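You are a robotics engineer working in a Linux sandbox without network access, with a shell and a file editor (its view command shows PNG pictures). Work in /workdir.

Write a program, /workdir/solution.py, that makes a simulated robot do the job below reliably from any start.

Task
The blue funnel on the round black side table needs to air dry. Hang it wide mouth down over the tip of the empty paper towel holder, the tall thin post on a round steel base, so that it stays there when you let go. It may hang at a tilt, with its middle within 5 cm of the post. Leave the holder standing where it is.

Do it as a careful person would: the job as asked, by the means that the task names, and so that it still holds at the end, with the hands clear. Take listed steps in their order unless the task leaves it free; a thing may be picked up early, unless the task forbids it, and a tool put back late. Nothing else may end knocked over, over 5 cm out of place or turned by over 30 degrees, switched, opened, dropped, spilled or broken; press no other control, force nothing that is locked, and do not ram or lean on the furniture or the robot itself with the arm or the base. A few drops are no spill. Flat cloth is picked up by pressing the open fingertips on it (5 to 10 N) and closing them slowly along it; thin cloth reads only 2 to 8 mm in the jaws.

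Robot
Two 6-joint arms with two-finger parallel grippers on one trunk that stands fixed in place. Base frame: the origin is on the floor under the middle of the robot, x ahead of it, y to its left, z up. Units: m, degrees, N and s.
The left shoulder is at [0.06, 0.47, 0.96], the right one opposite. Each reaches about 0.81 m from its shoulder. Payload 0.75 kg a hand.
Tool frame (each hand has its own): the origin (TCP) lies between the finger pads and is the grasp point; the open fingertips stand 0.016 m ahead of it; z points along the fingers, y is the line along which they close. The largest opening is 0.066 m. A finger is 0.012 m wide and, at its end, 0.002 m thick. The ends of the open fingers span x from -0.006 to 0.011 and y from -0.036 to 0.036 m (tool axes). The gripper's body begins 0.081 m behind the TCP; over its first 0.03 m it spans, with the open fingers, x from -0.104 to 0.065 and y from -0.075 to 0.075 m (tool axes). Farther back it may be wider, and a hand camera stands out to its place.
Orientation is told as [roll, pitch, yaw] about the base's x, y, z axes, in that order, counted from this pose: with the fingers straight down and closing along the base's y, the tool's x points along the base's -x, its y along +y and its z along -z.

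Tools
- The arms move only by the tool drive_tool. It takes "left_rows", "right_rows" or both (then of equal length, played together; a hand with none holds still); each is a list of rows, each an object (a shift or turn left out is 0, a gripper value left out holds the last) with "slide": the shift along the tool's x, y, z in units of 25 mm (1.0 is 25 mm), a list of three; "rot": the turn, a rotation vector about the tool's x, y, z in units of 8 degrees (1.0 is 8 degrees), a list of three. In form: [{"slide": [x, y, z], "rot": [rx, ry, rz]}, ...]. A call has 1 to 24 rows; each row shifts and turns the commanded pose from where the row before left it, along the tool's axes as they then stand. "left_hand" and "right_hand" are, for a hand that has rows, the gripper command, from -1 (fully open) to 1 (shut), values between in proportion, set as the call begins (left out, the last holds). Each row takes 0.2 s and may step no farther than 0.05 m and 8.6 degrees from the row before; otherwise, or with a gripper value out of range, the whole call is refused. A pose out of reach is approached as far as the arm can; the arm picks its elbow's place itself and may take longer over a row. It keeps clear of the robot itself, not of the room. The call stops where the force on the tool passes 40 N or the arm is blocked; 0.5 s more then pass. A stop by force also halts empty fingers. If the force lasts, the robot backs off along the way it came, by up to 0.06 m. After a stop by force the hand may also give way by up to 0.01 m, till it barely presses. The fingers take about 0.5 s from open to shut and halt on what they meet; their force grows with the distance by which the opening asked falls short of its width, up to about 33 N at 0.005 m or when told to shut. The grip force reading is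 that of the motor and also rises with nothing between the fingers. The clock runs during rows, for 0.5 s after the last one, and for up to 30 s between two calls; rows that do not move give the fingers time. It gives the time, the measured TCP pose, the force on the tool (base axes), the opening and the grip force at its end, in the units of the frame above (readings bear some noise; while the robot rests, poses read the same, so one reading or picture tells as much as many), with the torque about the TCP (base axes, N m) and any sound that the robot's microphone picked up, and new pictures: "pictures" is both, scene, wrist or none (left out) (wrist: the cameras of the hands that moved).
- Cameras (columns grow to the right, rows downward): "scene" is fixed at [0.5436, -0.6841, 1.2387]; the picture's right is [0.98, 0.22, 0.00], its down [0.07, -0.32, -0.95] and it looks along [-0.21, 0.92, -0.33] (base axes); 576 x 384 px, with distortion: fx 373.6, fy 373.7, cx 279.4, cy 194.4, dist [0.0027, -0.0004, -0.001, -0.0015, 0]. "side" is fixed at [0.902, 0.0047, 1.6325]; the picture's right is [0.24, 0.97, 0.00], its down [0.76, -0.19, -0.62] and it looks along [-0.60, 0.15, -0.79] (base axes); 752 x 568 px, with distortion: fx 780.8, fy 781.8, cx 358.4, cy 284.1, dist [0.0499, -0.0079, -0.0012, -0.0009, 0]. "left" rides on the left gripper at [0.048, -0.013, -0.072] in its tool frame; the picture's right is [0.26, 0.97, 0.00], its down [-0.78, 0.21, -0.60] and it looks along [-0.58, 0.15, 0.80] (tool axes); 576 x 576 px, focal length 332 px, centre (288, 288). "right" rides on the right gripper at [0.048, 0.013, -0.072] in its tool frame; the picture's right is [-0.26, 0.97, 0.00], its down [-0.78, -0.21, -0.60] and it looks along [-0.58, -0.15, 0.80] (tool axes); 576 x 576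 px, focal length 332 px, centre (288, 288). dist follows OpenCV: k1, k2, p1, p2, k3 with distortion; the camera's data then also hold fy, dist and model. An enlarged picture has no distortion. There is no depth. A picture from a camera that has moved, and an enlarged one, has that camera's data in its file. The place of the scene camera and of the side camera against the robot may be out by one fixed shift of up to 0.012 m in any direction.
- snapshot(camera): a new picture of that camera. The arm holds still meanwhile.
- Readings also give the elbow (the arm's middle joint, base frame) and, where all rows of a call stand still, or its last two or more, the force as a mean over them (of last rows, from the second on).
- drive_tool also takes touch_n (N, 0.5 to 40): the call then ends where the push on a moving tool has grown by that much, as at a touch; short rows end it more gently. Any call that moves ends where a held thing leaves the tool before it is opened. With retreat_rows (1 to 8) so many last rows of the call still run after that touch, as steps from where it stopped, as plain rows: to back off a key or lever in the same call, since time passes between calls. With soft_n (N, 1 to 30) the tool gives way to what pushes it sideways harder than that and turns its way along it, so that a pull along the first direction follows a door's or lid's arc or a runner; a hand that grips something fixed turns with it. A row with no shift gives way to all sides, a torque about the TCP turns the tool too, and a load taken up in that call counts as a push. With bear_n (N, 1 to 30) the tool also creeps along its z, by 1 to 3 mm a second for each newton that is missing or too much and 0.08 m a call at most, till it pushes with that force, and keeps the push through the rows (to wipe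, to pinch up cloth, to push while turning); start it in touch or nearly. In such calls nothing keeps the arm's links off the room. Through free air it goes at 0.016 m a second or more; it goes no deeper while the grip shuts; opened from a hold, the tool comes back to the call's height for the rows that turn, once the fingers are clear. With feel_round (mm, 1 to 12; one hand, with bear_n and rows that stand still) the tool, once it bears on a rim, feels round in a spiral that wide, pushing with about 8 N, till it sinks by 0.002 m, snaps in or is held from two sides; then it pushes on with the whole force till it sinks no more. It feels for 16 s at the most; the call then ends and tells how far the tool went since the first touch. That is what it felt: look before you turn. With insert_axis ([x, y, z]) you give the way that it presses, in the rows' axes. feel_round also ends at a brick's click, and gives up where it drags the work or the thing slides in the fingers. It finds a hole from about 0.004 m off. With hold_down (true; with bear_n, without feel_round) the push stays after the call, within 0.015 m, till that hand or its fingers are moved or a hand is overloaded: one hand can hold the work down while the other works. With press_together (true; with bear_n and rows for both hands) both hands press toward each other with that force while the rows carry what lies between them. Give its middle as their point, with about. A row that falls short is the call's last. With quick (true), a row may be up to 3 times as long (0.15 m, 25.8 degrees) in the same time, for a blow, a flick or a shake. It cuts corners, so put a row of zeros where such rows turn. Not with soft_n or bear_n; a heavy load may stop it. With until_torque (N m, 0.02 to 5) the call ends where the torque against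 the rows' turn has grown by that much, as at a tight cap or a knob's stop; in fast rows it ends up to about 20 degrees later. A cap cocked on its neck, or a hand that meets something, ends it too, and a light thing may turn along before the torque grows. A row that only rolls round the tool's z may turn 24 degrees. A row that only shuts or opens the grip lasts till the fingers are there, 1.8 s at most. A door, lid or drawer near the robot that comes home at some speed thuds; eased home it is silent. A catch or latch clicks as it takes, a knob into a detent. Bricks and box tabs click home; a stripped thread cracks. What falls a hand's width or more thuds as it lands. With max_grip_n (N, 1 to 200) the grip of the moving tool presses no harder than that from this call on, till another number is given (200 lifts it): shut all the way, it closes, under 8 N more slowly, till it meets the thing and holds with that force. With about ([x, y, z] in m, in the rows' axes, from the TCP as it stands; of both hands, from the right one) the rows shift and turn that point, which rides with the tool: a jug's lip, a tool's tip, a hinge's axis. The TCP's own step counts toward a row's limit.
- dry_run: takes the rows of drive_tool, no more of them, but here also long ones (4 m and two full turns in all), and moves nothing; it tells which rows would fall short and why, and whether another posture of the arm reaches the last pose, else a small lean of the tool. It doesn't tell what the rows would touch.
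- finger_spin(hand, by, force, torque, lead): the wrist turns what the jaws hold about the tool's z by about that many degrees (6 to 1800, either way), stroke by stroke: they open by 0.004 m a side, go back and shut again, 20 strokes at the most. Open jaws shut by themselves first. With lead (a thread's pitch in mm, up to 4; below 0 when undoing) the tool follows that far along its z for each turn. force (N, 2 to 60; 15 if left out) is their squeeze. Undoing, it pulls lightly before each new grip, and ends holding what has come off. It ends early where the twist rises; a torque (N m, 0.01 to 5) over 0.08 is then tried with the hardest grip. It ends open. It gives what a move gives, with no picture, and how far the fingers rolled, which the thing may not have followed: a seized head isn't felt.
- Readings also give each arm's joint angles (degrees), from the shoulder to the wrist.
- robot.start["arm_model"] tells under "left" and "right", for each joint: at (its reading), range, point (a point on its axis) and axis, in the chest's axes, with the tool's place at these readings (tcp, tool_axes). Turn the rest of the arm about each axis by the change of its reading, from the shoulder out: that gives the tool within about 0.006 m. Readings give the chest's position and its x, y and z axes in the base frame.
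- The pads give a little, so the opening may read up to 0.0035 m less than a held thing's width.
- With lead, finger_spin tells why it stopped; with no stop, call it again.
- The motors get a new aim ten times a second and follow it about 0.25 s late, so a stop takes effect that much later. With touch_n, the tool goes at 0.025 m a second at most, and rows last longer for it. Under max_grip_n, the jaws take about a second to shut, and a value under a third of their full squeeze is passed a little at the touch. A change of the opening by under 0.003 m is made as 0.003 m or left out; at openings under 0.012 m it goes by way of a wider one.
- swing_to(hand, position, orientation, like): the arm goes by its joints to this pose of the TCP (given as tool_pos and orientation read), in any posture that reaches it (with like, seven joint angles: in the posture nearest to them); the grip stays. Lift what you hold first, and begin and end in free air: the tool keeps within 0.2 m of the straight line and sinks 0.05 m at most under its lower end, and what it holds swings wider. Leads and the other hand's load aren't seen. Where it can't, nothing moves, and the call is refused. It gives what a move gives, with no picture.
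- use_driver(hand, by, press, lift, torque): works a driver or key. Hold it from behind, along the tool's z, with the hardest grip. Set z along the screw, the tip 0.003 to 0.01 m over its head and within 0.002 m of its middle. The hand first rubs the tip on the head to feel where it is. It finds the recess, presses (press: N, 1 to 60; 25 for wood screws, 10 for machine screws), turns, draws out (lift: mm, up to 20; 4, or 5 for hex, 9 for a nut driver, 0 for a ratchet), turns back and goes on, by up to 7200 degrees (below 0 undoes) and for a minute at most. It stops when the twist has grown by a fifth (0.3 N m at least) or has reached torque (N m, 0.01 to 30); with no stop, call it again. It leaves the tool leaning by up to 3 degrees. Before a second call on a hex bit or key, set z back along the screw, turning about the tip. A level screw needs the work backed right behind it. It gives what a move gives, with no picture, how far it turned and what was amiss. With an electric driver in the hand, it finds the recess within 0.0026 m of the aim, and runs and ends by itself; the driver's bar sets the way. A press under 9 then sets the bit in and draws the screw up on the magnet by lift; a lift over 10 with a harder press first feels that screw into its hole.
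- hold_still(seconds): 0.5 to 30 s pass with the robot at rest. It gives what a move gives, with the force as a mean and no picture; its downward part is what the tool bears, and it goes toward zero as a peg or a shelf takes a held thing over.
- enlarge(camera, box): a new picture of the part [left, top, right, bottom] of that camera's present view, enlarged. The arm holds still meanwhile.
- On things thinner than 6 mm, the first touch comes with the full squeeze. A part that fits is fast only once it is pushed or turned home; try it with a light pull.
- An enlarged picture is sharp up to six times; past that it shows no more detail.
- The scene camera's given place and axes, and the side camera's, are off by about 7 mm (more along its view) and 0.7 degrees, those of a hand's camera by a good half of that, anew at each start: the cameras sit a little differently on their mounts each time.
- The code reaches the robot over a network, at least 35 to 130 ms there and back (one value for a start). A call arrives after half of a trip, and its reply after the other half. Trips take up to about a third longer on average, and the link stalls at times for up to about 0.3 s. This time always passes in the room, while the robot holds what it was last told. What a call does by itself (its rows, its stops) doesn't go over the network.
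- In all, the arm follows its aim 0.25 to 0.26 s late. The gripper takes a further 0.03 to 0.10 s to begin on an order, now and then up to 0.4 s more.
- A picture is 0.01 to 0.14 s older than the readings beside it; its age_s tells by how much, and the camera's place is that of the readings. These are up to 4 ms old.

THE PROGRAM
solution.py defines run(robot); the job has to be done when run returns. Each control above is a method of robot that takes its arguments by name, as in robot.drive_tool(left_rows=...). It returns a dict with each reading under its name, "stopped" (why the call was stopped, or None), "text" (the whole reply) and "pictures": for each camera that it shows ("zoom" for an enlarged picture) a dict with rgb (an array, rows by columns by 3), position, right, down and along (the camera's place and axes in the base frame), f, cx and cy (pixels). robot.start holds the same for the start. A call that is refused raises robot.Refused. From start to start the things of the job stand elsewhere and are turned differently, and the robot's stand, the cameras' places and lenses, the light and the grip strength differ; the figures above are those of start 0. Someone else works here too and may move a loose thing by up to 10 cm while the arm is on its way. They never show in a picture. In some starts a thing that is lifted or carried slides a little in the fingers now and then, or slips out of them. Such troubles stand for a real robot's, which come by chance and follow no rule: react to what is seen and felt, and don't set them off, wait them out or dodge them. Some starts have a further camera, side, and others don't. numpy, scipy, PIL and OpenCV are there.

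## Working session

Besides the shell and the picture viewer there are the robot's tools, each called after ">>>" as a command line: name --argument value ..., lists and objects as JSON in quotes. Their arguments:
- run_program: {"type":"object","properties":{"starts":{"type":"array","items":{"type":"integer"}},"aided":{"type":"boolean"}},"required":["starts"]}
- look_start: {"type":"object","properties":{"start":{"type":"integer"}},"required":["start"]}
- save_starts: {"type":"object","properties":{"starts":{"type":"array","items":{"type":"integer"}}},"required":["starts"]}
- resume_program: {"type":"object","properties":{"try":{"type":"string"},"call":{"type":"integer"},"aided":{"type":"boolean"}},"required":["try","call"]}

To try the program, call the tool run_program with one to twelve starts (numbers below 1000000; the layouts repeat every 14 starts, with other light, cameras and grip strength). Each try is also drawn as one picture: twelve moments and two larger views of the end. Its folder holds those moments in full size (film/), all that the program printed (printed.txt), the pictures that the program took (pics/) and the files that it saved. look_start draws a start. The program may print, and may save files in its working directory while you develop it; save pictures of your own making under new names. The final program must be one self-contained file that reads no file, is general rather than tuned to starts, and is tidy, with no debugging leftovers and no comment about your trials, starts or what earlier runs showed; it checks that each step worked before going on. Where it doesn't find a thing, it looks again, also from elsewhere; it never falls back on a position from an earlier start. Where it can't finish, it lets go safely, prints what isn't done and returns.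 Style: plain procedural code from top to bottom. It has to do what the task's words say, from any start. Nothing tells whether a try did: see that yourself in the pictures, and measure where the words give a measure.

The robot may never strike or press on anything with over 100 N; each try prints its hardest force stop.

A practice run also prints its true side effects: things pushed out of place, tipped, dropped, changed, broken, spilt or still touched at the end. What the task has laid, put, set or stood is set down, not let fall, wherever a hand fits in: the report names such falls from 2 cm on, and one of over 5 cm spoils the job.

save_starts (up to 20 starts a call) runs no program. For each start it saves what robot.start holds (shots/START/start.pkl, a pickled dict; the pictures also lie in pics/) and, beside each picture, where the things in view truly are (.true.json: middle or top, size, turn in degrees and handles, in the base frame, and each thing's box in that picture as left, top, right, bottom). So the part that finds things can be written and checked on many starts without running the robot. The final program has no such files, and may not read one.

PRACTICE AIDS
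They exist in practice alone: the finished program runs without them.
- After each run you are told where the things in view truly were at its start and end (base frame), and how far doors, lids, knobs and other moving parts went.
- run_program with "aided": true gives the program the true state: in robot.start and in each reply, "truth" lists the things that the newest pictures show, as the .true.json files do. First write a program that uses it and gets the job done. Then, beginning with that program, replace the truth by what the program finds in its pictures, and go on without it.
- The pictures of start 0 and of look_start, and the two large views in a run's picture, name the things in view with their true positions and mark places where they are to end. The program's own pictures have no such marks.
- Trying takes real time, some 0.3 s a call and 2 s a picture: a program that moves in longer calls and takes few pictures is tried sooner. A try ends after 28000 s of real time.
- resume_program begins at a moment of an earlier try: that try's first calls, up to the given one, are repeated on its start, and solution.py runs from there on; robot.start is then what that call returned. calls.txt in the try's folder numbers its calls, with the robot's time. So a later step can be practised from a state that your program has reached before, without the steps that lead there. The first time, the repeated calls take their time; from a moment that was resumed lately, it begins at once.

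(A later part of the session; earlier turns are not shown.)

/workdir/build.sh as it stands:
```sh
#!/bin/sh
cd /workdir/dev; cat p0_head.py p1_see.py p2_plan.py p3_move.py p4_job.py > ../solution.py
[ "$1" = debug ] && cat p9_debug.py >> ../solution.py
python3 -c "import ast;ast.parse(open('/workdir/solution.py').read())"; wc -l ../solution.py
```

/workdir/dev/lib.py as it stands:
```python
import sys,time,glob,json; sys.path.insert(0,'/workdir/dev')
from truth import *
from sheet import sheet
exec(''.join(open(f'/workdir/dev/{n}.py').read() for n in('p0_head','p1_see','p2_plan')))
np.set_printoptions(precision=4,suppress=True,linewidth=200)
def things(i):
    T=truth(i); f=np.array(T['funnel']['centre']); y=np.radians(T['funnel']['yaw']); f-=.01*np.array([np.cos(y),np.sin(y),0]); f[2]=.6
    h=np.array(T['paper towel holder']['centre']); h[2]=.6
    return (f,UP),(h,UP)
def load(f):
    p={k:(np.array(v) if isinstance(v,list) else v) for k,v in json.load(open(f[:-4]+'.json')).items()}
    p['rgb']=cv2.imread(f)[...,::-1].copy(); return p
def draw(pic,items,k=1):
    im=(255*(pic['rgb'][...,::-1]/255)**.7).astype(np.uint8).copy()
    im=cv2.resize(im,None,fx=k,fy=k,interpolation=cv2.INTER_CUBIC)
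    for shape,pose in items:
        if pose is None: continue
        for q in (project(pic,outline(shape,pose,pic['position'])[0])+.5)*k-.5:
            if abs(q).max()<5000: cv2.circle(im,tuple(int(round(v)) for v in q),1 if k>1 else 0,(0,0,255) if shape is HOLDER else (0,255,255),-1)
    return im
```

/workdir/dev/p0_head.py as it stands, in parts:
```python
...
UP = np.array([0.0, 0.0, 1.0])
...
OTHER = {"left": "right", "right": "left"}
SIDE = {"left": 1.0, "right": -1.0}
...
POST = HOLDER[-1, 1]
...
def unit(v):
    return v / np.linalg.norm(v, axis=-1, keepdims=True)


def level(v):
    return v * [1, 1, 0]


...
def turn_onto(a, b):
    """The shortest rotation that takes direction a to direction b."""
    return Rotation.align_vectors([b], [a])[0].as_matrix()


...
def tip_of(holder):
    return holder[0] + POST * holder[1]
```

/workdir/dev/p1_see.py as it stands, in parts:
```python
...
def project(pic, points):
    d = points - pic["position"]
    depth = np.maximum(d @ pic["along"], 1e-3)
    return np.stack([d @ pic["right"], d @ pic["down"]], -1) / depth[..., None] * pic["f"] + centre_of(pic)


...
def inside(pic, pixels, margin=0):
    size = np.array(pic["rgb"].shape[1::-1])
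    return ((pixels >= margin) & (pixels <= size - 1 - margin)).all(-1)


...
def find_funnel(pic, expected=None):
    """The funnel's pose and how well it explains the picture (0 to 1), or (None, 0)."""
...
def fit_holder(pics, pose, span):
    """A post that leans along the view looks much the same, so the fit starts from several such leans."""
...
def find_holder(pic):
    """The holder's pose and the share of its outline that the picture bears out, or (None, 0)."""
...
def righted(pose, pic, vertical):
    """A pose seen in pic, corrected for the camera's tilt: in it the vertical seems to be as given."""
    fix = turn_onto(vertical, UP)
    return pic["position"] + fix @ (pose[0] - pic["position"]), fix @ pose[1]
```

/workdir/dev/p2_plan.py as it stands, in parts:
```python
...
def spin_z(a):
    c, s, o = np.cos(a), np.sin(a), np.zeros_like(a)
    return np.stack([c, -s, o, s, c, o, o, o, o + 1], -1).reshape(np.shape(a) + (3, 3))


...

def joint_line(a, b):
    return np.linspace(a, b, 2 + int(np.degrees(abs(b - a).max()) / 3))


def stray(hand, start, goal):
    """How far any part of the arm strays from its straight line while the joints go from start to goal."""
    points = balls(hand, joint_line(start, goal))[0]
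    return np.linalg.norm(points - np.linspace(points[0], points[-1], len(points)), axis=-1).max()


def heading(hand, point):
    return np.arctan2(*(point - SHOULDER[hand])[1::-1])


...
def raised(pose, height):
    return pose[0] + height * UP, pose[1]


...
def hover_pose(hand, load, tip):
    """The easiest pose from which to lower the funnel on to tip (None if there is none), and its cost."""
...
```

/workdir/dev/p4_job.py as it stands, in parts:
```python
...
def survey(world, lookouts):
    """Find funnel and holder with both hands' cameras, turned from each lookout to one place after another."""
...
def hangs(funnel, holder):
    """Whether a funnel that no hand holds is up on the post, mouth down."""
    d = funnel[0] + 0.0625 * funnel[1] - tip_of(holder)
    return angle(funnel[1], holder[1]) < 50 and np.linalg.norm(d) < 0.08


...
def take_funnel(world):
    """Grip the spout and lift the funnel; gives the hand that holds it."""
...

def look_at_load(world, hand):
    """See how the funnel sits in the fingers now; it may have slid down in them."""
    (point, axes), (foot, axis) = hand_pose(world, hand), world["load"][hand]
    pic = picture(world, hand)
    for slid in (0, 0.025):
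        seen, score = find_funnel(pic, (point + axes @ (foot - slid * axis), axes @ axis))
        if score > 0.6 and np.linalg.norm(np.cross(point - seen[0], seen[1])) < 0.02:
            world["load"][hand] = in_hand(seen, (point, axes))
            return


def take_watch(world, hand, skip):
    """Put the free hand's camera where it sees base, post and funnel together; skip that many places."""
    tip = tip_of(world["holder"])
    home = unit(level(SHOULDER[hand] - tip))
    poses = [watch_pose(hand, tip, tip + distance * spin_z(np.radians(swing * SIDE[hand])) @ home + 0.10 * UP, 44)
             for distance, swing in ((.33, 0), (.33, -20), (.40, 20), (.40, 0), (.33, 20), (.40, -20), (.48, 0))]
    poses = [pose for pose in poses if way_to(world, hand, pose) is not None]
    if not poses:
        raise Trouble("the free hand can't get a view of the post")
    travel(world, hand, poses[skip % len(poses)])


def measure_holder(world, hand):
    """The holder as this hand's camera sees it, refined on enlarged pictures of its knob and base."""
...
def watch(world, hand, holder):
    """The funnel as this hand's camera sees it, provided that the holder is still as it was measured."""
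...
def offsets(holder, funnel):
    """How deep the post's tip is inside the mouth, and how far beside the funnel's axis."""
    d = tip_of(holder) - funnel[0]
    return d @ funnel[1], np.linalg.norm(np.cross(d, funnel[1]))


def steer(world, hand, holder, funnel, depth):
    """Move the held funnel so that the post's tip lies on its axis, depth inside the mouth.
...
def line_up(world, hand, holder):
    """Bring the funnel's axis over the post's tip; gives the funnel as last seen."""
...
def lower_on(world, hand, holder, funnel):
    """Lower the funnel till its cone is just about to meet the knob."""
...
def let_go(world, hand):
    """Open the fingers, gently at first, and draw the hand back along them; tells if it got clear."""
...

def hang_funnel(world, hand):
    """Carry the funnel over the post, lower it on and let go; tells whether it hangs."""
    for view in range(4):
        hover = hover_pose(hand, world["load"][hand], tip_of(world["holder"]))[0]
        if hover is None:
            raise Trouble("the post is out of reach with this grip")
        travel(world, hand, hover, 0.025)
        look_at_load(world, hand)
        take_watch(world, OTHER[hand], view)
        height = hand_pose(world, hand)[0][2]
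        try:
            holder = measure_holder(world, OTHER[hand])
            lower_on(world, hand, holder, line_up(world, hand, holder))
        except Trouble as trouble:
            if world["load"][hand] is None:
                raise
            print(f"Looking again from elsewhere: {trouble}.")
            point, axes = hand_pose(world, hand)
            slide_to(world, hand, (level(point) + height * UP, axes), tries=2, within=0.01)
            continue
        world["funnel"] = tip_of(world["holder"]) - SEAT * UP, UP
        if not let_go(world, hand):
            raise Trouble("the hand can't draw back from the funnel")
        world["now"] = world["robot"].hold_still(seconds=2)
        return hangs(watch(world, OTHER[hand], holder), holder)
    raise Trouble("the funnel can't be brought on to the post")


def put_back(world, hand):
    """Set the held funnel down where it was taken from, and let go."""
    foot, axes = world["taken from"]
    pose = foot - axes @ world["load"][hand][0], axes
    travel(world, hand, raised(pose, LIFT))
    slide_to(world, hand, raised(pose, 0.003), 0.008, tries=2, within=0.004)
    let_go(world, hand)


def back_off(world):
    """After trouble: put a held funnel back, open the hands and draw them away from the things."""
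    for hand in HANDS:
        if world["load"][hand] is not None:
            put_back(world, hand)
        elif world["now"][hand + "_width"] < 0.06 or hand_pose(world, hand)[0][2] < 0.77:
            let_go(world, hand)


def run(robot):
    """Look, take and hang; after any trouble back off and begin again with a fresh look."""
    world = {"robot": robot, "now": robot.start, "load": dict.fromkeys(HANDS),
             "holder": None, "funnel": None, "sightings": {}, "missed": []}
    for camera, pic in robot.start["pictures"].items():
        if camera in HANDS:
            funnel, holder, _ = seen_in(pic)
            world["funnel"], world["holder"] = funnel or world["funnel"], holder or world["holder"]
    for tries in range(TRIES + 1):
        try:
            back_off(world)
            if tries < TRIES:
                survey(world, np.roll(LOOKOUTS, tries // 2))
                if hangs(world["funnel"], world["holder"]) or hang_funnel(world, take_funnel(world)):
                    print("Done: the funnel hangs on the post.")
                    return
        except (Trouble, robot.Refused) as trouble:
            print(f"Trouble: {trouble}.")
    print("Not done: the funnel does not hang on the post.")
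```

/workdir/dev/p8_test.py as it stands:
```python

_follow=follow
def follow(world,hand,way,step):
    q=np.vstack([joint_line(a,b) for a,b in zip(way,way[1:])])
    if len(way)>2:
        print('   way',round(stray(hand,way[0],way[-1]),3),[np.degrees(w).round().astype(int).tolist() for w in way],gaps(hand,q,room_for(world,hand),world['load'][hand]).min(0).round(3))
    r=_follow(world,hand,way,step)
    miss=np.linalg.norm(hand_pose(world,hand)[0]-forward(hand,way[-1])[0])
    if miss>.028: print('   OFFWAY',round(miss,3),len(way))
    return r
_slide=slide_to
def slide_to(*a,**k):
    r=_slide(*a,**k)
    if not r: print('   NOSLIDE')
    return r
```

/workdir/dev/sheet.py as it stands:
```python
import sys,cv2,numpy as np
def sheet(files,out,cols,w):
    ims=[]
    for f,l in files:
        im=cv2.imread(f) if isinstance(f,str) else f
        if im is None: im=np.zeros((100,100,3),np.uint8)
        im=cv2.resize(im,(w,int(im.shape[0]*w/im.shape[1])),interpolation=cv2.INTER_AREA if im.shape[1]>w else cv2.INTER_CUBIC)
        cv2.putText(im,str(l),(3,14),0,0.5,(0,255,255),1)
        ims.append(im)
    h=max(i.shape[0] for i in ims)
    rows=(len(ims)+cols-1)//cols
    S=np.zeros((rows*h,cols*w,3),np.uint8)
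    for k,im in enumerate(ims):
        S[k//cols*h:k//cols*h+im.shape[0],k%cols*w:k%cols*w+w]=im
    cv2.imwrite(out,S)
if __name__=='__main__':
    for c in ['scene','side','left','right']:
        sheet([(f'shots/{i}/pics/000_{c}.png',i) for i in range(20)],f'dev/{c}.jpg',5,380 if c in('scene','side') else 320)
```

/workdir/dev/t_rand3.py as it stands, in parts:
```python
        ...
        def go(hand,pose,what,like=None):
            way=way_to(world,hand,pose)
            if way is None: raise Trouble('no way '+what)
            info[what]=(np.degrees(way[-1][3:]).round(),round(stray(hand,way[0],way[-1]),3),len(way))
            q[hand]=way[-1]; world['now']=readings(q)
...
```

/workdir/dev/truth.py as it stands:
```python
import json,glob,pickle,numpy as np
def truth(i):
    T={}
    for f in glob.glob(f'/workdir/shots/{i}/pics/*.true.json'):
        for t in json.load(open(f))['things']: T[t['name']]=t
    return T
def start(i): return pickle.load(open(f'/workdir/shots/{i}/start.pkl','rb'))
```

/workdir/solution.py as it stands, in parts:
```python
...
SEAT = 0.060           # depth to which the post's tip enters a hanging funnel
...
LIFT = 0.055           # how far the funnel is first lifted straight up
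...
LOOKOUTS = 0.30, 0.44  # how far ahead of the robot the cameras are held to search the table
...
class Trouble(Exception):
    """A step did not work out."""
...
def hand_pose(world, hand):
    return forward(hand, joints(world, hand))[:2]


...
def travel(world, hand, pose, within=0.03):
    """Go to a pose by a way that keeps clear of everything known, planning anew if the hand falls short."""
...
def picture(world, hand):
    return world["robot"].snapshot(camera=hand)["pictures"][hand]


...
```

View /tmp/v.png

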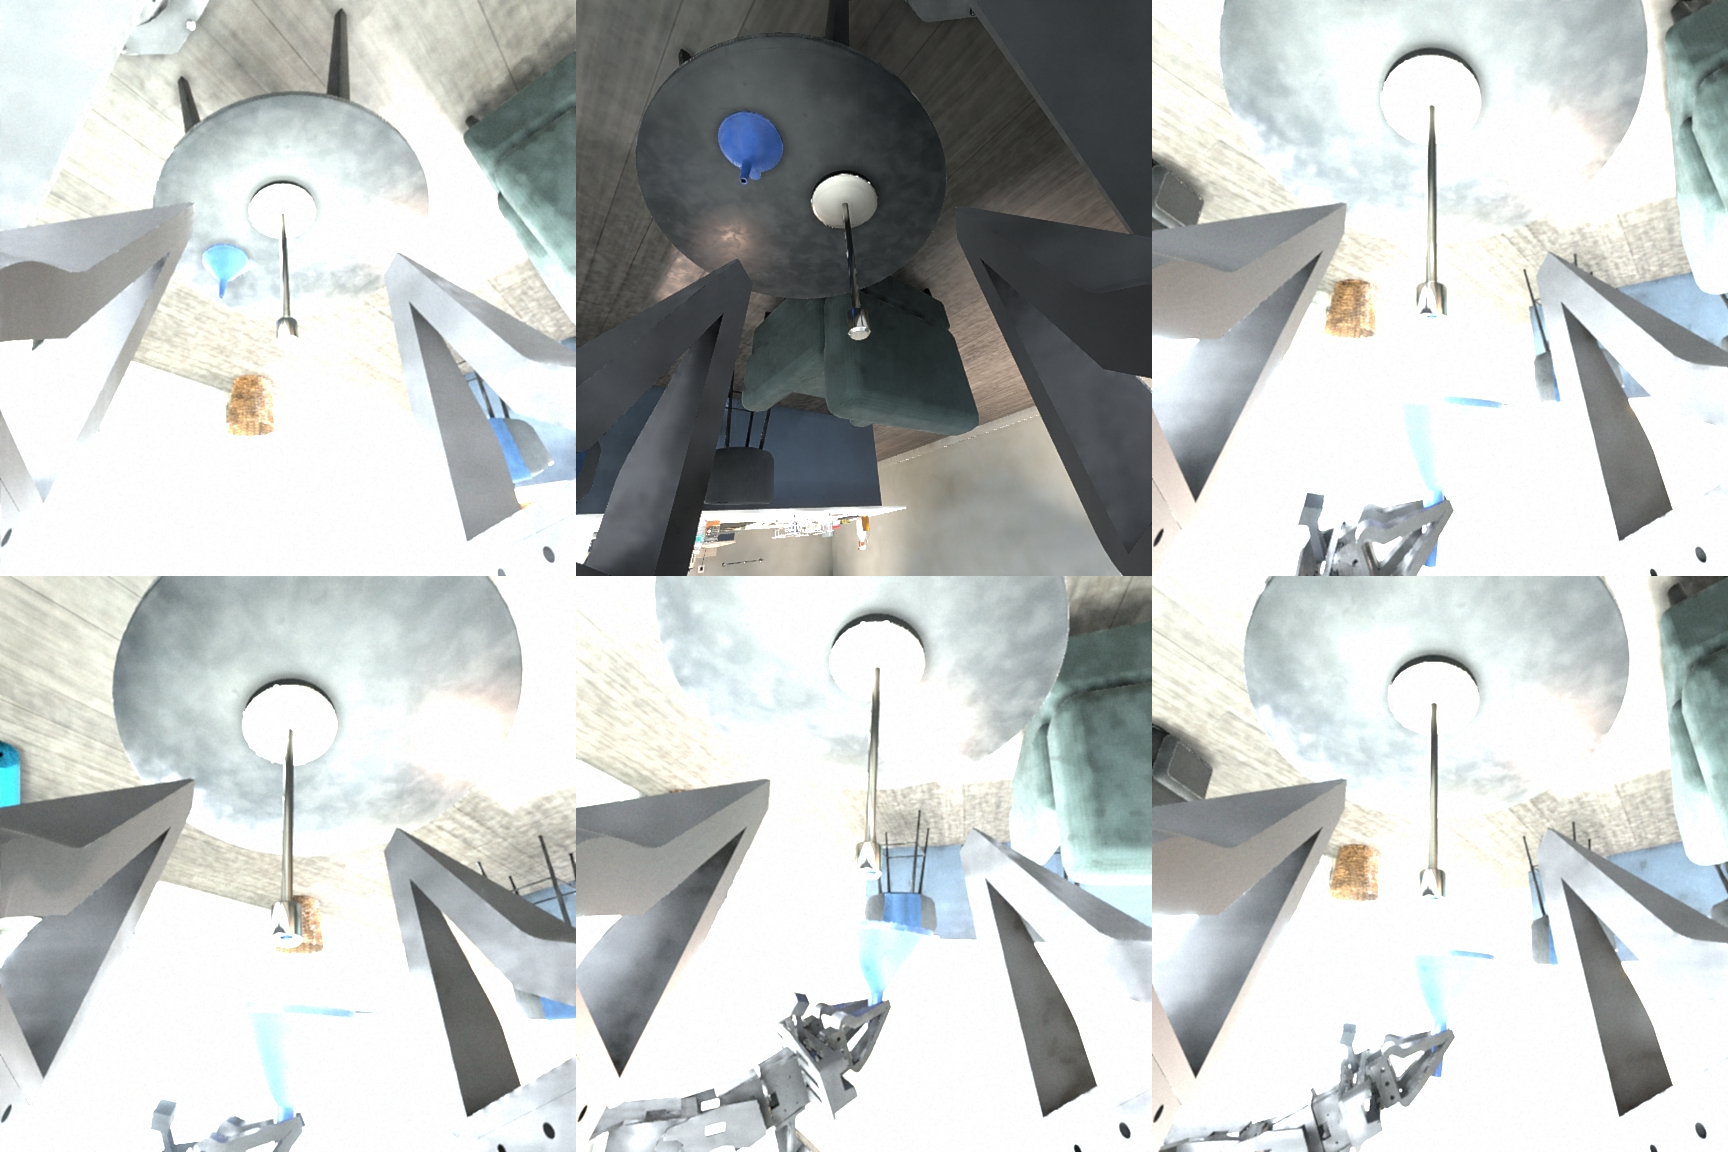

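```bash
cd /workdir && python3 - <<'EOF'
import glob,cv2,numpy as np,re
rows={}
for d in sorted(glob.glob('runs/*')):
    s=int(d.split('start')[1])
    for h in ('left','right'):
        fs=sorted(glob.glob(f'{d}/pics/*_{h}.png'))
        if len(fs)<4 or not fs[0].endswith(f'000_{h}.png'): continue
        ims=[cv2.imread(f) for f in fs[:3]]
        rows[(s,h)]=(np.mean(ims[0]),np.median(ims[0]),np.mean(ims[1]),np.median(ims[1]),(ims[1].min(-1)>245).mean(),d)
L=sorted(rows.items(),key=lambda kv:-kv[1][3])
print(len(L))
for k,v in L[:14]+L[len(L)//2:len(L)//2+2]+L[-8:]: print(k,np.round(v[:5],2),v[5])
ims=[cv2.imread(f'runs/037_start149/pics/{n}.png') for n in ('000_left','000_right','002_left')]
sc=[cv2.resize(cv2.imread(f'runs/037_start149/pics/000_{n}.png'),(864,576)) for n in ('scene','side')]
cv2.imwrite('/tmp/v.png',np.vstack([np.hstack(ims),np.hstack(sc)]))
EOF
```

```text
354
(149, 'left') [219.71 228.   229.77 252.     0.5 ] runs/037_start149
(11, 'right') [8.703e+01 8.400e+01 9.983e+01 8.400e+01 2.000e-02] runs/009_start11
(13, 'right') [7.424e+01 7.300e+01 8.356e+01 8.000e+01 1.000e-02] runs/029_start13
(153, 'right') [7.182e+01 7.100e+01 8.141e+01 7.800e+01 2.000e-02] runs/037_start153
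(107, 'left') [7.599e+01 7.200e+01 9.051e+01 7.600e+01 3.000e-02] runs/022_start107
(139, 'left') [7.006e+01 6.700e+01 9.801e+01 7.600e+01 3.000e-02] runs/036_start139
(95, 'left') [7.304e+01 7.100e+01 8.645e+01 7.500e+01 2.000e-02] runs/020_start95
(54, 'left') [7.337e+01 7.000e+01 8.127e+01 7.400e+01 1.000e-02] runs/011_start54
(83, 'right') [7.178e+01 7.100e+01 7.954e+01 7.400e+01 2.000e-02] runs/018_start83
(18240, 'right') [7.160e+01 7.000e+01 8.028e+01 7.400e+01 2.000e-02] runs/023_start18240
(141, 'right') [77.77 77.   88.85 74.    0.  ] runs/036_start141
(48, 'left') [6.520e+01 6.600e+01 8.476e+01 7.300e+01 4.000e-02] runs/010_start48
(57, 'right') [65.65 64.   85.78 73.    0.  ] runs/011_start57
(123, 'right') [8.112e+01 7.900e+01 8.811e+01 7.300e+01 1.000e-02] runs/030_start123
(88, 'left') [72.07 57.   60.4  56.    0.  ] runs/020_start88
(88, 'right') [7.197e+01 6.500e+01 8.207e+01 5.600e+01 4.000e-02] runs/020_start88
(18, 'right') [56.93 47.   66.08 38.    0.  ] runs/016_start18
(7, 'left') [55.91 41.   37.23 37.    0.  ] runs/029_start7
(33, 'left') [58.4  41.   53.64 37.    0.  ] runs/021_start33
(101, 'right') [52.76 49.   62.36 37.    0.  ] runs/022_start101
(19, 'right') [5.115e+01 3.900e+01 6.804e+01 3.600e+01 5.000e-02] runs/009_start19
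(33, 'right') [57.04 44.   64.57 36.    0.  ] runs/021_start33
(10, 'right') [59.79 48.   62.68 35.    0.  ] runs/029_start10
(2718, 'left') [56.06 41.   35.49 35.    0.  ] runs/019_start2718
```

View /tmp/v.png

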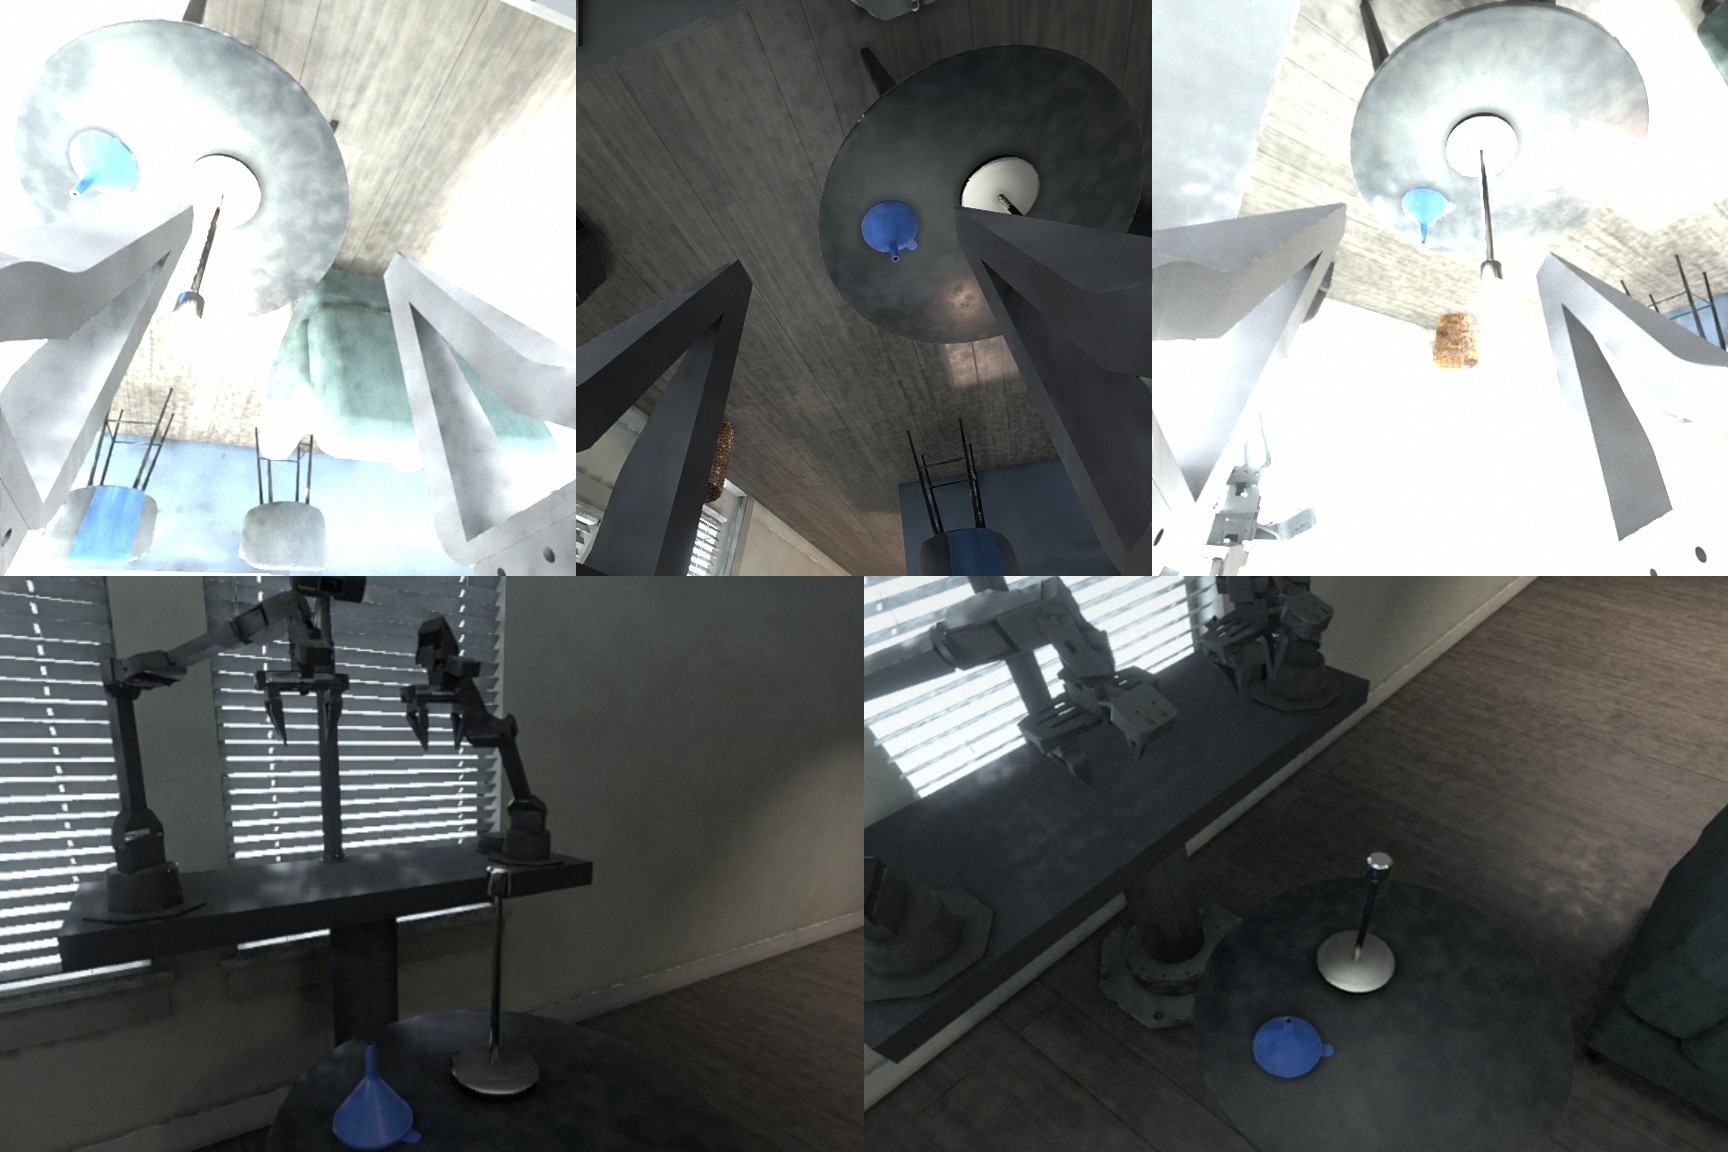

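```bash
cd /workdir/dev && export OMP_NUM_THREADS=1 && cat > t_own.py <<'EOF'
from lib import *
from multiprocessing import Pool
exec(open('p3_move.py').read()+open('p4_job.py').read())
def one(d):
    fs=[f for f in sorted(glob.glob(d+'/pics/*.png'))]
    zi=[i for i,f in enumerate(fs) if 'zoom' in f]
    if not zi: return
    w=fs[zi[0]-1]; watcher='left' if 'left' in w else 'right'; hand=OTHER[watcher]
    own=[f for f in fs[:zi[0]] if f.endswith(hand+'.png')]
    sight=None
    for f in own[1:]:
        p=load(f)
        if p['position'][2]>1.17:
            h,s=find_holder(p)
            if s>.75: sight=righted(h,p,h[1])[0]
    p=load(own[-1]); fu,s=find_funnel(p,(p['position']+.09*unit(level(p['along']))-.1*UP,UP))
    if sight is None or s<.6: return d,None
    pw=load(w); h,hs=find_holder(pw); h,hs=fit_holder([pw,load(fs[zi[0]]),load(fs[zi[1]])],h,.003)
    pw=load(fs[zi[2]-1]); f2,s2=find_funnel(pw,(tip_of(h),h[1])); f2,s2=find_funnel(load(fs[zi[2]]),f2)
    fix=turn_onto(h[1],UP); rel=fix@(f2[0]+.04*f2[1]-tip_of(h))
    e=(fu[0]+.04*fu[1]-sight-POST*UP)-rel
    R=spin_z(heading(hand,sight)); e=R.T@e; e[1]*=SIDE[hand]
    return d,hand,e
if __name__=='__main__':
    ds=sorted(glob.glob('../runs/02[239]_*')+glob.glob('../runs/03[0567]_*'))
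    with Pool(2) as p: R=[r for r in p.map(one,ds) if r]
    E=np.array([r[2] for r in R if r[1]])*1000
    print(len(R),len(E)); print('mean',E.mean(0),'sd',E.std(0)); print('lateral',np.percentile(np.hypot(E[:,0],E[:,1]),[50,80,90,95,100]),'z',np.percentile(E[:,2],[0,5,50,95,100]))
EOF
time python3 t_own.py
```

```text
multiprocessing.pool.RemoteTraceback: 
"""
Traceback (most recent call last):
  File "/workdir/dev/t_own.py", line 20, in one
    fix=turn_onto(h[1],UP); rel=fix@(f2[0]+.04*f2[1]-tip_of(h))
                                     ~~^^^
TypeError: 'NoneType' object is not subscriptable
"""

The above exception was the direct cause of the following exception:

Traceback (most recent call last):
  File "/workdir/dev/t_own.py", line 26, in <module>
    with Pool(2) as p: R=[r for r in p.map(one,ds) if r]
                                     ~~~~~^^^^^^^^
TypeError: 'NoneType' object is not subscriptable

real	1m35.548s
user	2m53.008s
sys	0m7.389s
```

```bash
cd /workdir/dev && export OMP_NUM_THREADS=1 && cat > t_fixed.py <<'EOF'
from lib import *
import re
ims=[]
for s in range(126,161):
    d=glob.glob(f'../runs/03[567]_start{s}')[0]; out=f'{s} {s%14}'
    for c in ('scene','side'):
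        f=f'{d}/pics/000_{c}.png'
        if not glob.glob(f): out+=' | -'; continue
        p=load(f)
        if 'f' not in p: p['f']=p['fx']
        h,hs=find_holder(p)
        T=things(s%14)[1]
        vis=inside(p,project(p,np.array([T[0],tip_of(T),tip_of(T)+.1*UP])))
        out+=f' | {c} {hs:.2f} '+(str(((tip_of(h)-tip_of(T))*1000).round()) if hs>.5 else '')+f' vis {vis.astype(int)} d {np.linalg.norm(p["position"]-tip_of(T)):.2f}'
    print(out)
EOF
python3 t_fixed.py
```

```text
126 0 | scene 0.00  vis [0 1 1] d 0.95 | side 0.00  vis [0 1 1] d 0.71
127 1 | scene 0.81 [ -3.  -3. -12.] vis [1 1 1] d 0.88 | side 0.00  vis [0 1 1] d 0.75
128 2 | scene 0.00  vis [0 1 1] d 0.71 | side 0.89 [-3.  8. -5.] vis [1 1 1] d 1.04
129 3 | scene 0.00  vis [0 1 1] d 0.80 | side 0.00  vis [0 1 1] d 0.76
130 4 | scene 0.92 [ -7. -14.   4.] vis [1 1 1] d 0.73 | side 0.00  vis [1 1 1] d 1.06
131 5 | scene 0.00  vis [0 1 1] d 0.66 | side 0.00  vis [0 1 1] d 0.75
132 6 | scene 0.00  vis [0 1 1] d 0.97 | side 0.80 [-17.  15.   6.] vis [1 1 1] d 0.90
133 7 | scene 0.77 [ -3. -29. -13.] vis [1 1 1] d 0.89 | side 0.00  vis [0 1 1] d 0.70
134 8 | scene 0.00  vis [0 1 1] d 0.92 | side 0.89 [-13.  -5.  -1.] vis [1 1 1] d 1.19
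135 9 | scene 0.00  vis [1 1 1] d 0.81 | side 0.84 [-6. -6.  9.] vis [1 1 1] d 0.93
136 10 | scene 0.87 [-3. -3. 10.] vis [1 1 1] d 0.75 | side 0.89 [-10.  10.   3.] vis [1 1 1] d 0.84
137 11 | scene 0.00  vis [0 1 1] d 0.73 | side 0.86 [11. -1. 12.] vis [1 1 1] d 0.91
138 12 | scene 0.00  vis [1 1 1] d 0.88 | side 0.00  vis [0 1 1] d 0.79
139 13 | scene 0.00  vis [0 1 1] d 1.01 | side 0.84 [-47.   3. -35.] vis [1 1 1] d 0.96
140 0 | scene 0.50 [-237. -665.  197.] vis [0 1 1] d 0.84 | side 0.00  vis [0 1 1] d 0.72
141 1 | scene 0.00  vis [1 1 1] d 0.85 | side 0.90 [-4. -5.  3.] vis [1 1 1] d 0.82
142 2 | scene 0.00  vis [0 1 1] d 0.69 | side 0.86 [ -7.  -7. -12.] vis [1 1 1] d 1.13
143 3 | scene 0.00  vis [0 1 1] d 0.70 | side 0.80 [1. 5. 4.] vis [1 1 1] d 0.79
144 4 | scene 0.00  vis [0 1 1] d 0.71 | side 0.92 [8. 7. 5.] vis [1 1 1] d 0.72
145 5 | scene 0.00  vis [0 1 1] d 0.68 | side 0.00  vis [0 1 1] d 0.75
146 6 | scene 0.00  vis [1 1 1] d 0.81 | side 0.74 [8. 9. 1.] vis [1 1 1] d 0.93
147 7 | scene 0.71 [-11. -12.   1.] vis [1 1 1] d 0.79 | side 0.28  vis [0 1 1] d 0.73
148 8 | scene 0.00  vis [0 1 1] d 0.67 | side 0.78 [-16.  -5.  -6.] vis [1 1 1] d 0.78
149 9 | scene 0.00  vis [1 1 1] d 0.79 | side 0.87 [-8.  2.  4.] vis [1 1 1] d 0.85
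150 10 | scene 0.91 [-16. -12.   3.] vis [1 1 1] d 0.73 | side 0.89 [-14.   5.  -1.] vis [1 1 1] d 0.82
151 11 | scene 0.00  vis [0 1 1] d 0.71 | side 0.88 [ -3. -11.   1.] vis [1 1 1] d 0.91
152 12 | scene 0.00  vis [1 1 1] d 1.20 | side 0.00  vis [0 1 1] d 0.78
153 13 | scene 0.00  vis [0 1 1] d 1.00 | side 0.77 [  5.   4. -13.] vis [1 1 1] d 0.98
154 0 | scene 0.00  vis [1 1 1] d 1.21 | side 0.00  vis [1 1 1] d 0.71
155 1 | scene 0.00  vis [0 1 1] d 1.06 | side 0.85 [-7. -1.  4.] vis [1 1 1] d 0.83
156 2 | scene 0.00  vis [0 1 1] d 0.90 | side 0.00  vis [0 1 1] d 0.76
157 3 | scene 0.00  vis [0 1 1] d 0.70 | side 0.91 [-13.   2. -14.] vis [1 1 1] d 1.32
158 4 | scene 0.00  vis [0 1 1] d 0.64 | side 0.90 [-4. -9.  0.] vis [1 1 1] d 0.76
159 5 | scene 0.00  vis [1 1 1] d 0.82 | side 0.00  vis [0 1 1] d 0.70
160 6 | scene 0.00  vis [1 1 1] d 0.86 | side 0.79 [ -7.  11. -12.] vis [1 1 1] d 0.87
```

```bash
cd /workdir/dev && export OMP_NUM_THREADS=1 && sed -i 's/f2,s2=find_funnel(load(fs\[zi\[2\]\]),f2)/f3,s3=find_funnel(load(fs[zi[2]]),f2); f2=f3 or f2\n    if f2 is None: return d,None/' t_own.py && sed -i "s/    print(len(R),len(E))/    import pickle; pickle.dump(R,open('\/tmp\/own.pkl','wb'))\n    print(len(R),len(E))/" t_own.py && time python3 t_own.py
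```

```text
83 72
mean [-4.128   1.7356  2.8653] sd [ 5.6629 15.7097  7.4838]
lateral [13.3129 22.8044 28.7237 30.2189 34.5029] z [-12.9532  -9.721    2.2345  14.8939  19.2318]
real	1m34.520s
user	2m57.808s
sys	0m6.500s
```

```bash
cd /workdir && python3 - <<'EOF'
p='dev/p2_plan.py'; s=open(p).read()
old=s[s.index('def joint_line'):s.index('def stray')]
new='''def joint_line(a, b):
    """Sets of joints from a to b. A wrist that bends over passes its straight posture unrolled, or it would stall."""
    share = np.linspace(0, 1, 2 + int(np.degrees(abs(b - a).max()) / 3))
    q = a + share[:, None] * (b - a)
    if min(a[4], b[4]) < -0.15 and max(a[4], b[4]) > 0.15:
        straight = a[4] / (a[4] - b[4])
        roll = np.interp(share, [0, straight, 1], [0, np.interp(straight, share, q[:, 3]), 0])
        q[:, 3] -= roll
        q[:, 5] += roll
    return q


'''
s=s.replace(old,new)
open(p,'w').write(s)

p='dev/p4_job.py'; s=open(p).read()
old='''def look_at_load(world, hand):
    """See how the funnel sits in the fingers now; it may have slid down in them."""
    (point, axes), (foot, axis) = hand_pose(world, hand), world["load"][hand]
    pic = picture(world, hand)
    for slid in (0, 0.025):
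        seen, score = find_funnel(pic, (point + axes @ (foot - slid * axis), axes @ axis))
'''
new='''def held_funnel(world, hand):
    (point, axes), (foot, axis) = hand_pose(world, hand), world["load"][hand]
    return point + axes @ foot, axes @ axis


def look_at_load(world, hand):
    """See how the funnel sits in the fingers now; it may have slid down in them."""
    (point, axes), (foot, axis) = hand_pose(world, hand), held_funnel(world, hand)
    pic = picture(world, hand)
    for slid in (0, 0.025):
        seen, score = find_funnel(pic, (foot - slid * axis, axis))
'''
assert old in s; s=s.replace(old,new)

old=s[s.index('def hang_funnel'):s.index('def back_off')]
new='''def put_back(world, hand):
    """Set the held funnel down where it was taken from, and let go."""
    foot, axes = world["taken from"]
    pose = foot - axes @ world["load"][hand][0], axes
    travel(world, hand, raised(pose, LIFT))
    slide_to(world, hand, raised(pose, 0.003), 0.008, tries=2, within=0.004)
    let_go(world, hand)


def carry_over(world, hand):
    """Bring the held funnel over the post."""
    hover = hover_pose(hand, world["load"][hand], tip_of(world["holder"]))[0]
    if hover is None:
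        raise Trouble("the post is out of reach with this grip")
    travel(world, hand, hover, 0.025)
    look_at_load(world, hand)


def release(world, hand):
    """Let go of the funnel on the post and give it time to settle."""
    world["funnel"] = tip_of(world["holder"]) - SEAT * UP, UP
    if not let_go(world, hand):
        raise Trouble("the hand can't draw back from the funnel")
    world["now"] = world["robot"].hold_still(seconds=2)


def hang_unwatched(world, hand):
    """Without the other camera: set the funnel down, measure the post with this hand, and hang it by reckoning."""
    put_back(world, hand)
    take_watch(world, hand, 0)
    measure_holder(world, hand)
    if take_funnel(world) != hand:
        raise Trouble("the hand that holds the funnel hasn't measured the post")
    carry_over(world, hand)
    for depth in (-0.035, 0.01, SEAT - 0.015):
        steer(world, hand, world["holder"], held_funnel(world, hand), depth)
        look_at_load(world, hand)
        if offsets(world["holder"], held_funnel(world, hand))[1] > 0.012:
            raise Trouble("the funnel can't be lined up with the post")
    if offsets(world["holder"], held_funnel(world, hand))[0] < SEAT - 0.025:
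        raise Trouble("the funnel didn't go down on the post")
    release(world, hand)
    survey(world, LOOKOUTS)
    return hangs(world["funnel"], world["holder"])


def hang_funnel(world, hand):
    """Carry the funnel over the post, lower it on and let go; tells whether it hangs."""
    for view in range(4):
        carry_over(world, hand)
        take_watch(world, OTHER[hand], view)
        height = hand_pose(world, hand)[0][2]
        try:
            holder = measure_holder(world, OTHER[hand])
            lower_on(world, hand, holder, line_up(world, hand, holder))
        except Trouble as trouble:
            if world["load"][hand] is None:
                raise
            print(f"Looking again from elsewhere: {trouble}.")
            point, axes = hand_pose(world, hand)
            slide_to(world, hand, (level(point) + height * UP, axes), tries=2, within=0.01)
            continue
        release(world, hand)
        return hangs(watch(world, OTHER[hand], holder), holder)
    if OTHER[hand] in world["sightings"]:
        raise Trouble("the funnel can't be brought on to the post")
    return hang_unwatched(world, hand)


'''
s=s.replace(old,new)
s=s.replace('''    """Put the free hand's camera where it sees base, post and funnel together; skip that many places."""''','''    """Put an empty hand's camera where it sees base, post and funnel together; skip that many places."""''')
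open(p,'w').write(s)
EOF
cp dev/p8_test.py dev/p8_log.py
./build.sh; awk 'length>120{print FILENAME": "FNR": "length}' solution.py; cd dev; export OMP_NUM_THREADS=1; time python3 t_rand3.py | head -8; cd ..;  cat dev/p8_log.py dev/p9_debug.py >> solution.py
```

```text
1156 ../solution.py
1 of 600
468 [0.46 0.14] [0.29 0.33] 0.26 no slide back [('l2', (array([-0., 25.,  0.]), np.float64(0.0), 2)), ('l3', (array([-0., 20.,  0.]), np.float64(0.0), 2))]
standoff max roll/spin 133.0 138.0 >150: 0 stray [0.067   0.08905 0.18235 0.241  ]
pre max roll/spin 144.0 126.0 >150: 0 stray [0.02    0.18215 0.21803 0.234  ]
a1 max roll/spin 142.0 127.0 >150: 0 stray [0.    0.001 0.001 0.001]
a2 max roll/spin 140.0 128.0 >150: 0 stray [0. 0. 0. 0.]
grip max roll/spin 139.0 129.0 >150: 0 stray [0. 0. 0. 0.]
lift max roll/spin 141.0 124.0 >150: 0 stray [0.001 0.002 0.002 0.002]
real	1m32.034s
user	2m59.678s
sys	0m0.233s
```

>>> run_program --starts '[149,129,133,148,157,141]'

```text
start 149: the program ran to its end; ended at 127 s after 103 calls; force stops 0; side effects: none; picture: runs/038_start149/film.png
truly, at the start (base frame, m): funnel middle [0.559, -0.21, 0.662], turned 31.0 degrees; paper towel holder middle [0.546, 0.003, 0.776], turned 8.0 degrees
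truly, at the end (base frame, m): funnel middle [0.552, 0.014, 0.954], turned 47.0 degrees; paper towel holder middle [0.546, 0.003, 0.776], turned 8.0 degrees
Trouble: the funnel isn't where the hand can take it as planned. | Looking again from elsewhere: the free hand's camera doesn't make out the holder. | Looking again from elsewhere: the free hand's camera doesn't make out the holder. | Looking again from elsewhere: the free hand's camera doesn't make out the holder. | Looking again from elsewhere: the free hand's camera doesn't make out the holder. | Done: the funnel hangs on the post.

start 129: the program ran to its end; ended at 76 s after 56 calls; force stops 0; side effects: none; picture: runs/038_start129/film.png
truly, at the start (base frame, m): funnel middle [0.263, 0.192, 0.662], turned 33.0 degrees; paper towel holder middle [0.487, 0.152, 0.776], turned -156.0 degrees
truly, at the end (base frame, m): funnel middle [0.479, 0.159, 0.955], turned 133.0 degrees; paper towel holder middle [0.487, 0.152, 0.776], turned -156.0 degrees
Done: the funnel hangs on the post.

start 133: the program ran to its end; ended at 67 s after 61 calls; force stops 0; side effects: none; picture: runs/038_start133/film.png
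truly, at the start (base frame, m): funnel middle [0.311, 0.21, 0.662], turned 93.0 degrees; paper towel holder middle [0.487, -0.056, 0.776], turned -151.0 degrees
truly, at the end (base frame, m): funnel middle [0.481, -0.049, 0.956], turned 135.0 degrees; paper towel holder middle [0.487, -0.056, 0.776], turned -151.0 degrees
Done: the funnel hangs on the post.

start 148: the program ran to its end; ended at 69 s after 57 calls; force stops 0; side effects: none; picture: runs/038_start148/film.png
truly, at the start (base frame, m): funnel middle [0.364, 0.073, 0.662], turned -148.0 degrees; paper towel holder middle [0.699, 0.1, 0.776], turned -161.0 degrees
truly, at the end (base frame, m): funnel middle [0.698, 0.09, 0.956], turned -94.0 degrees; paper towel holder middle [0.699, 0.1, 0.776], turned -161.0 degrees
Done: the funnel hangs on the post.

start 157: the program ran to its end; ended at 83 s after 59 calls; force stops 0; side effects: none; picture: runs/038_start157/film.png
truly, at the start (base frame, m): funnel middle [0.263, 0.192, 0.662], turned 33.0 degrees; paper towel holder middle [0.487, 0.152, 0.776], turned -156.0 degrees
truly, at the end (base frame, m): funnel middle [0.479, 0.16, 0.955], turned 136.0 degrees; paper towel holder middle [0.487, 0.152, 0.776], turned -156.0 degrees
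Done: the funnel hangs on the post.

start 141: the program ran to its end; ended at 55 s after 53 calls; force stops 0; side effects: none; picture: runs/038_start141/film.png
truly, at the start (base frame, m): funnel middle [0.376, -0.079, 0.662], turned -97.0 degrees; paper towel holder middle [0.539, 0.143, 0.776], turned -71.0 degrees
truly, at the end (base frame, m): funnel middle [0.54, 0.133, 0.956], turned -76.0 degrees; paper towel holder middle [0.539, 0.143, 0.776], turned -71.0 degrees
Done: the funnel hangs on the post.
```

```bash
cd /workdir && n=$(ls runs | tail -1 | cut -c1-3); grep -H "short\|OFFWAY\|NOSLIDE" runs/${n}*/log.txt | cut -c1-300; sed -n '/measured/,$p' runs/${n}_start149/log.txt | grep -v "^   way" | cut -c1-180
```

```text
runs/038_start149/log.txt:   t103.8 r 24 rows  at [0.5719, -0.1494, 0.9294] q [32, 26, 0, 97, -4, -1, 3] F 10 w 0.0157 ["right hand out of reach, approached as far as the arm can: row 12 (row 12: the arm can't take that pose from this posture; short by 0.004 m and 0.0 degrees)"]
runs/038_start149/log.txt:   OFFWAY 0.238 5
  measured (array([ 0.55  , -0.0156,  0.5915]), array([-0.0018,  0.0484,  0.9988]))
PLAN right 60 0 0.092 (array([ 0.513 , -0.1556,  0.6009]), array([0., 0., 1.])) [0.5492 0.0065 0.5999]
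   t86.2 l 7 rows  at [0.275, 0.2649, 1.1647] q [40, -19, 0, 91, 5, 93, -11] F 16 w 0.0659 
  holder none
   t88.9 r 10 rows  at [0.4465, -0.1937, 0.7934] q [35, 28, 0, 111, 2, 17, -1] F 7 w 0.0659 
  funnel 0.96 [ 0.5126 -0.1561  0.5971] tilt 2.0 grip in tool [-25.9  -6.3 127. ] axis [-0.44  0.04 -0.9 ]
  holder none
   t91.8 r 9 rows  at [0.4644, -0.1887, 0.7234] q [35, 48, 0, 121, 0, -48, -2] F 8 w 0.0659 
  funnel 1.00 [ 0.516  -0.1551  0.5947] tilt 5.9 grip in tool [-3.7  2.2 78.8] axis [-0.91  0.02 -0.42]
   t93.2 r 3 rows  at [0.4885, -0.1716, 0.7045] q [35, 52, 0, 113, 0, -45, -2] F 13 w 0.0659 
   t94.0 r 1 rows  at [0.4916, -0.1674, 0.7052] q [35, 53, 0, 112, 0, -44, -3] F 13 w 0.0659 
  funnel 0.99 [ 0.5099 -0.1585  0.5975] tilt 8.8 grip in tool [-2.   0.4 36.9] axis [-0.93 -0.01 -0.37]
   t95.1 r 2 rows  at [0.5082, -0.1554, 0.6978] q [35, 55, 0, 106, 1, -42, -3] F 13 w 0.0659 
  funnel 0.98 [ 0.5138 -0.1563  0.5977] tilt 5.7 grip in tool [ 1.3 -1.4 14.4] axis [-0.91 -0.01 -0.41]
   t96.1 r 1 rows  at [0.517, -0.1483, 0.6893] q [35, 57, 0, 103, 1, -40, -3] F 14 w 0.0659 
  funnel 0.95 [ 0.5167 -0.1541  0.5974] tilt 3.8 grip in tool [-0.8 -1.5  0.5] axis [-0.89  0.   -0.45]
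   t97.6 r 3 rows {'right_hand': 0.3} at [0.5174, -0.148, 0.6875] q [35, 58, 0, 103, 0, -40, -2] F 11 w 0.023 
   t99.0 r 3 rows {'right_hand': 1} at [0.5186, -0.1488, 0.6876] q [35, 58, 0, 102, 1, -40, -3] F 10 w 0.0157 
   t100.6 r 5 rows  at [0.5143, -0.1515, 0.7242] q [35, 50, 0, 107, 1, -36, -3] F 18 w 0.0157 
  funnel 0.99 [ 0.5129 -0.163   0.6349] tilt 5.0 grip in tool [-1.9 -5.6 -1.9] axis [-0.89 -0.   -0.45]
  LOAD h 89.4 [-0.89 -0.   -0.45]
   t103.8 r 24 rows  at [0.5719, -0.1494, 0.9294] q [32, 26, 0, 97, -4, -1, 3] F 10 w 0.0157 ["right hand out of reach, approached as far as the arm can: row 12 (row 12: the arm ca
   OFFWAY 0.238 5
   t108.2 r 19 rows  at [0.5414, 0.006, 1.1289] q [45, 29, 0, 57, -2, 29, 1] F 25 w 0.0157 
   t109.2 r 2 rows  at [0.5456, 0.0119, 1.1066] q [45, 31, 0, 57, -2, 29, 1] F 5 w 0.0157 
  funnel 0.98 [0.5492 0.0076 1.017 ] tilt 0.1 grip in tool [-2.1 -5.6 -2.3] axis [-0.89 -0.   -0.45]
  LOAD h 89.1 [-0.89 -0.   -0.45]
   t110.8 r 4 rows  at [0.5452, 0.0125, 1.0786] q [45, 31, 0, 62, -2, 23, 2] F 7 w 0.0157 
  funnel 0.98 [0.5495 0.0086 0.9885] tilt 0.5 grip in tool [-1.9 -5.7 -2. ] axis [-0.89 -0.   -0.45]
  LOAD h 89.4 [-0.89 -0.   -0.45]
   t112.8 r 6 rows  at [0.5456, 0.0113, 1.0337] q [45, 32, 0, 69, -2, 15, 2] F 7 w 0.0157 
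  funnel 0.98 [0.55   0.0076 0.9436] tilt 0.6 grip in tool [-2.  -5.  -1.9] axis [-0.89 -0.   -0.45]
  LOAD h 89.3 [-0.89 -0.   -0.45]
   t114.5 r 5 rows  at [0.5463, 0.0096, 0.999] q [45, 34, 0, 73, -3, 9, 3] F 7 w 0.0157 
  funnel 0.99 [0.5515 0.0063 0.9094] tilt 0.9 grip in tool [-2.9 -5.4 -1.9] axis [-0.89 -0.   -0.46]
  LOAD h 88.6 [-0.89 -0.   -0.46]
   t115.9 r 3 rows {'right_hand': 0.4} at [0.546, 0.0098, 0.9964] q [45, 34, 0, 73, -2, 9, 2] F 10 w 0.0195 
   t117.5 r 3 rows {'right_hand': -1} at [0.5453, 0.0106, 0.9954] q [45, 34, 0, 73, 0, 9, 0] F 5 w 0.0653 
   t120.3 r 11 rows  at [0.4857, -0.0511, 1.0621] q [45, 14, 0, 91, 0, 12, 0] F 18 w 0.0653 
   t123.7 l 1 rows  at [0.2783, 0.2624, 1.1616] q [40, -18, 0, 90, 4, 94, -11] F 17 w 0.0659 
  funnel none
  holder none
   t126.8 r 12 rows  at [0.2736, -0.2619, 1.1639] q [41, -19, 0, 91, 5, 92, -11] F 6 w 0.0653 
  funnel 0.99 [ 0.5382 -0.0099  0.8841] tilt 12.3
  holder 0.89 [0.5499 0.0198 0.6072] tilt 3.0
Done: the funnel hangs on the post.
```

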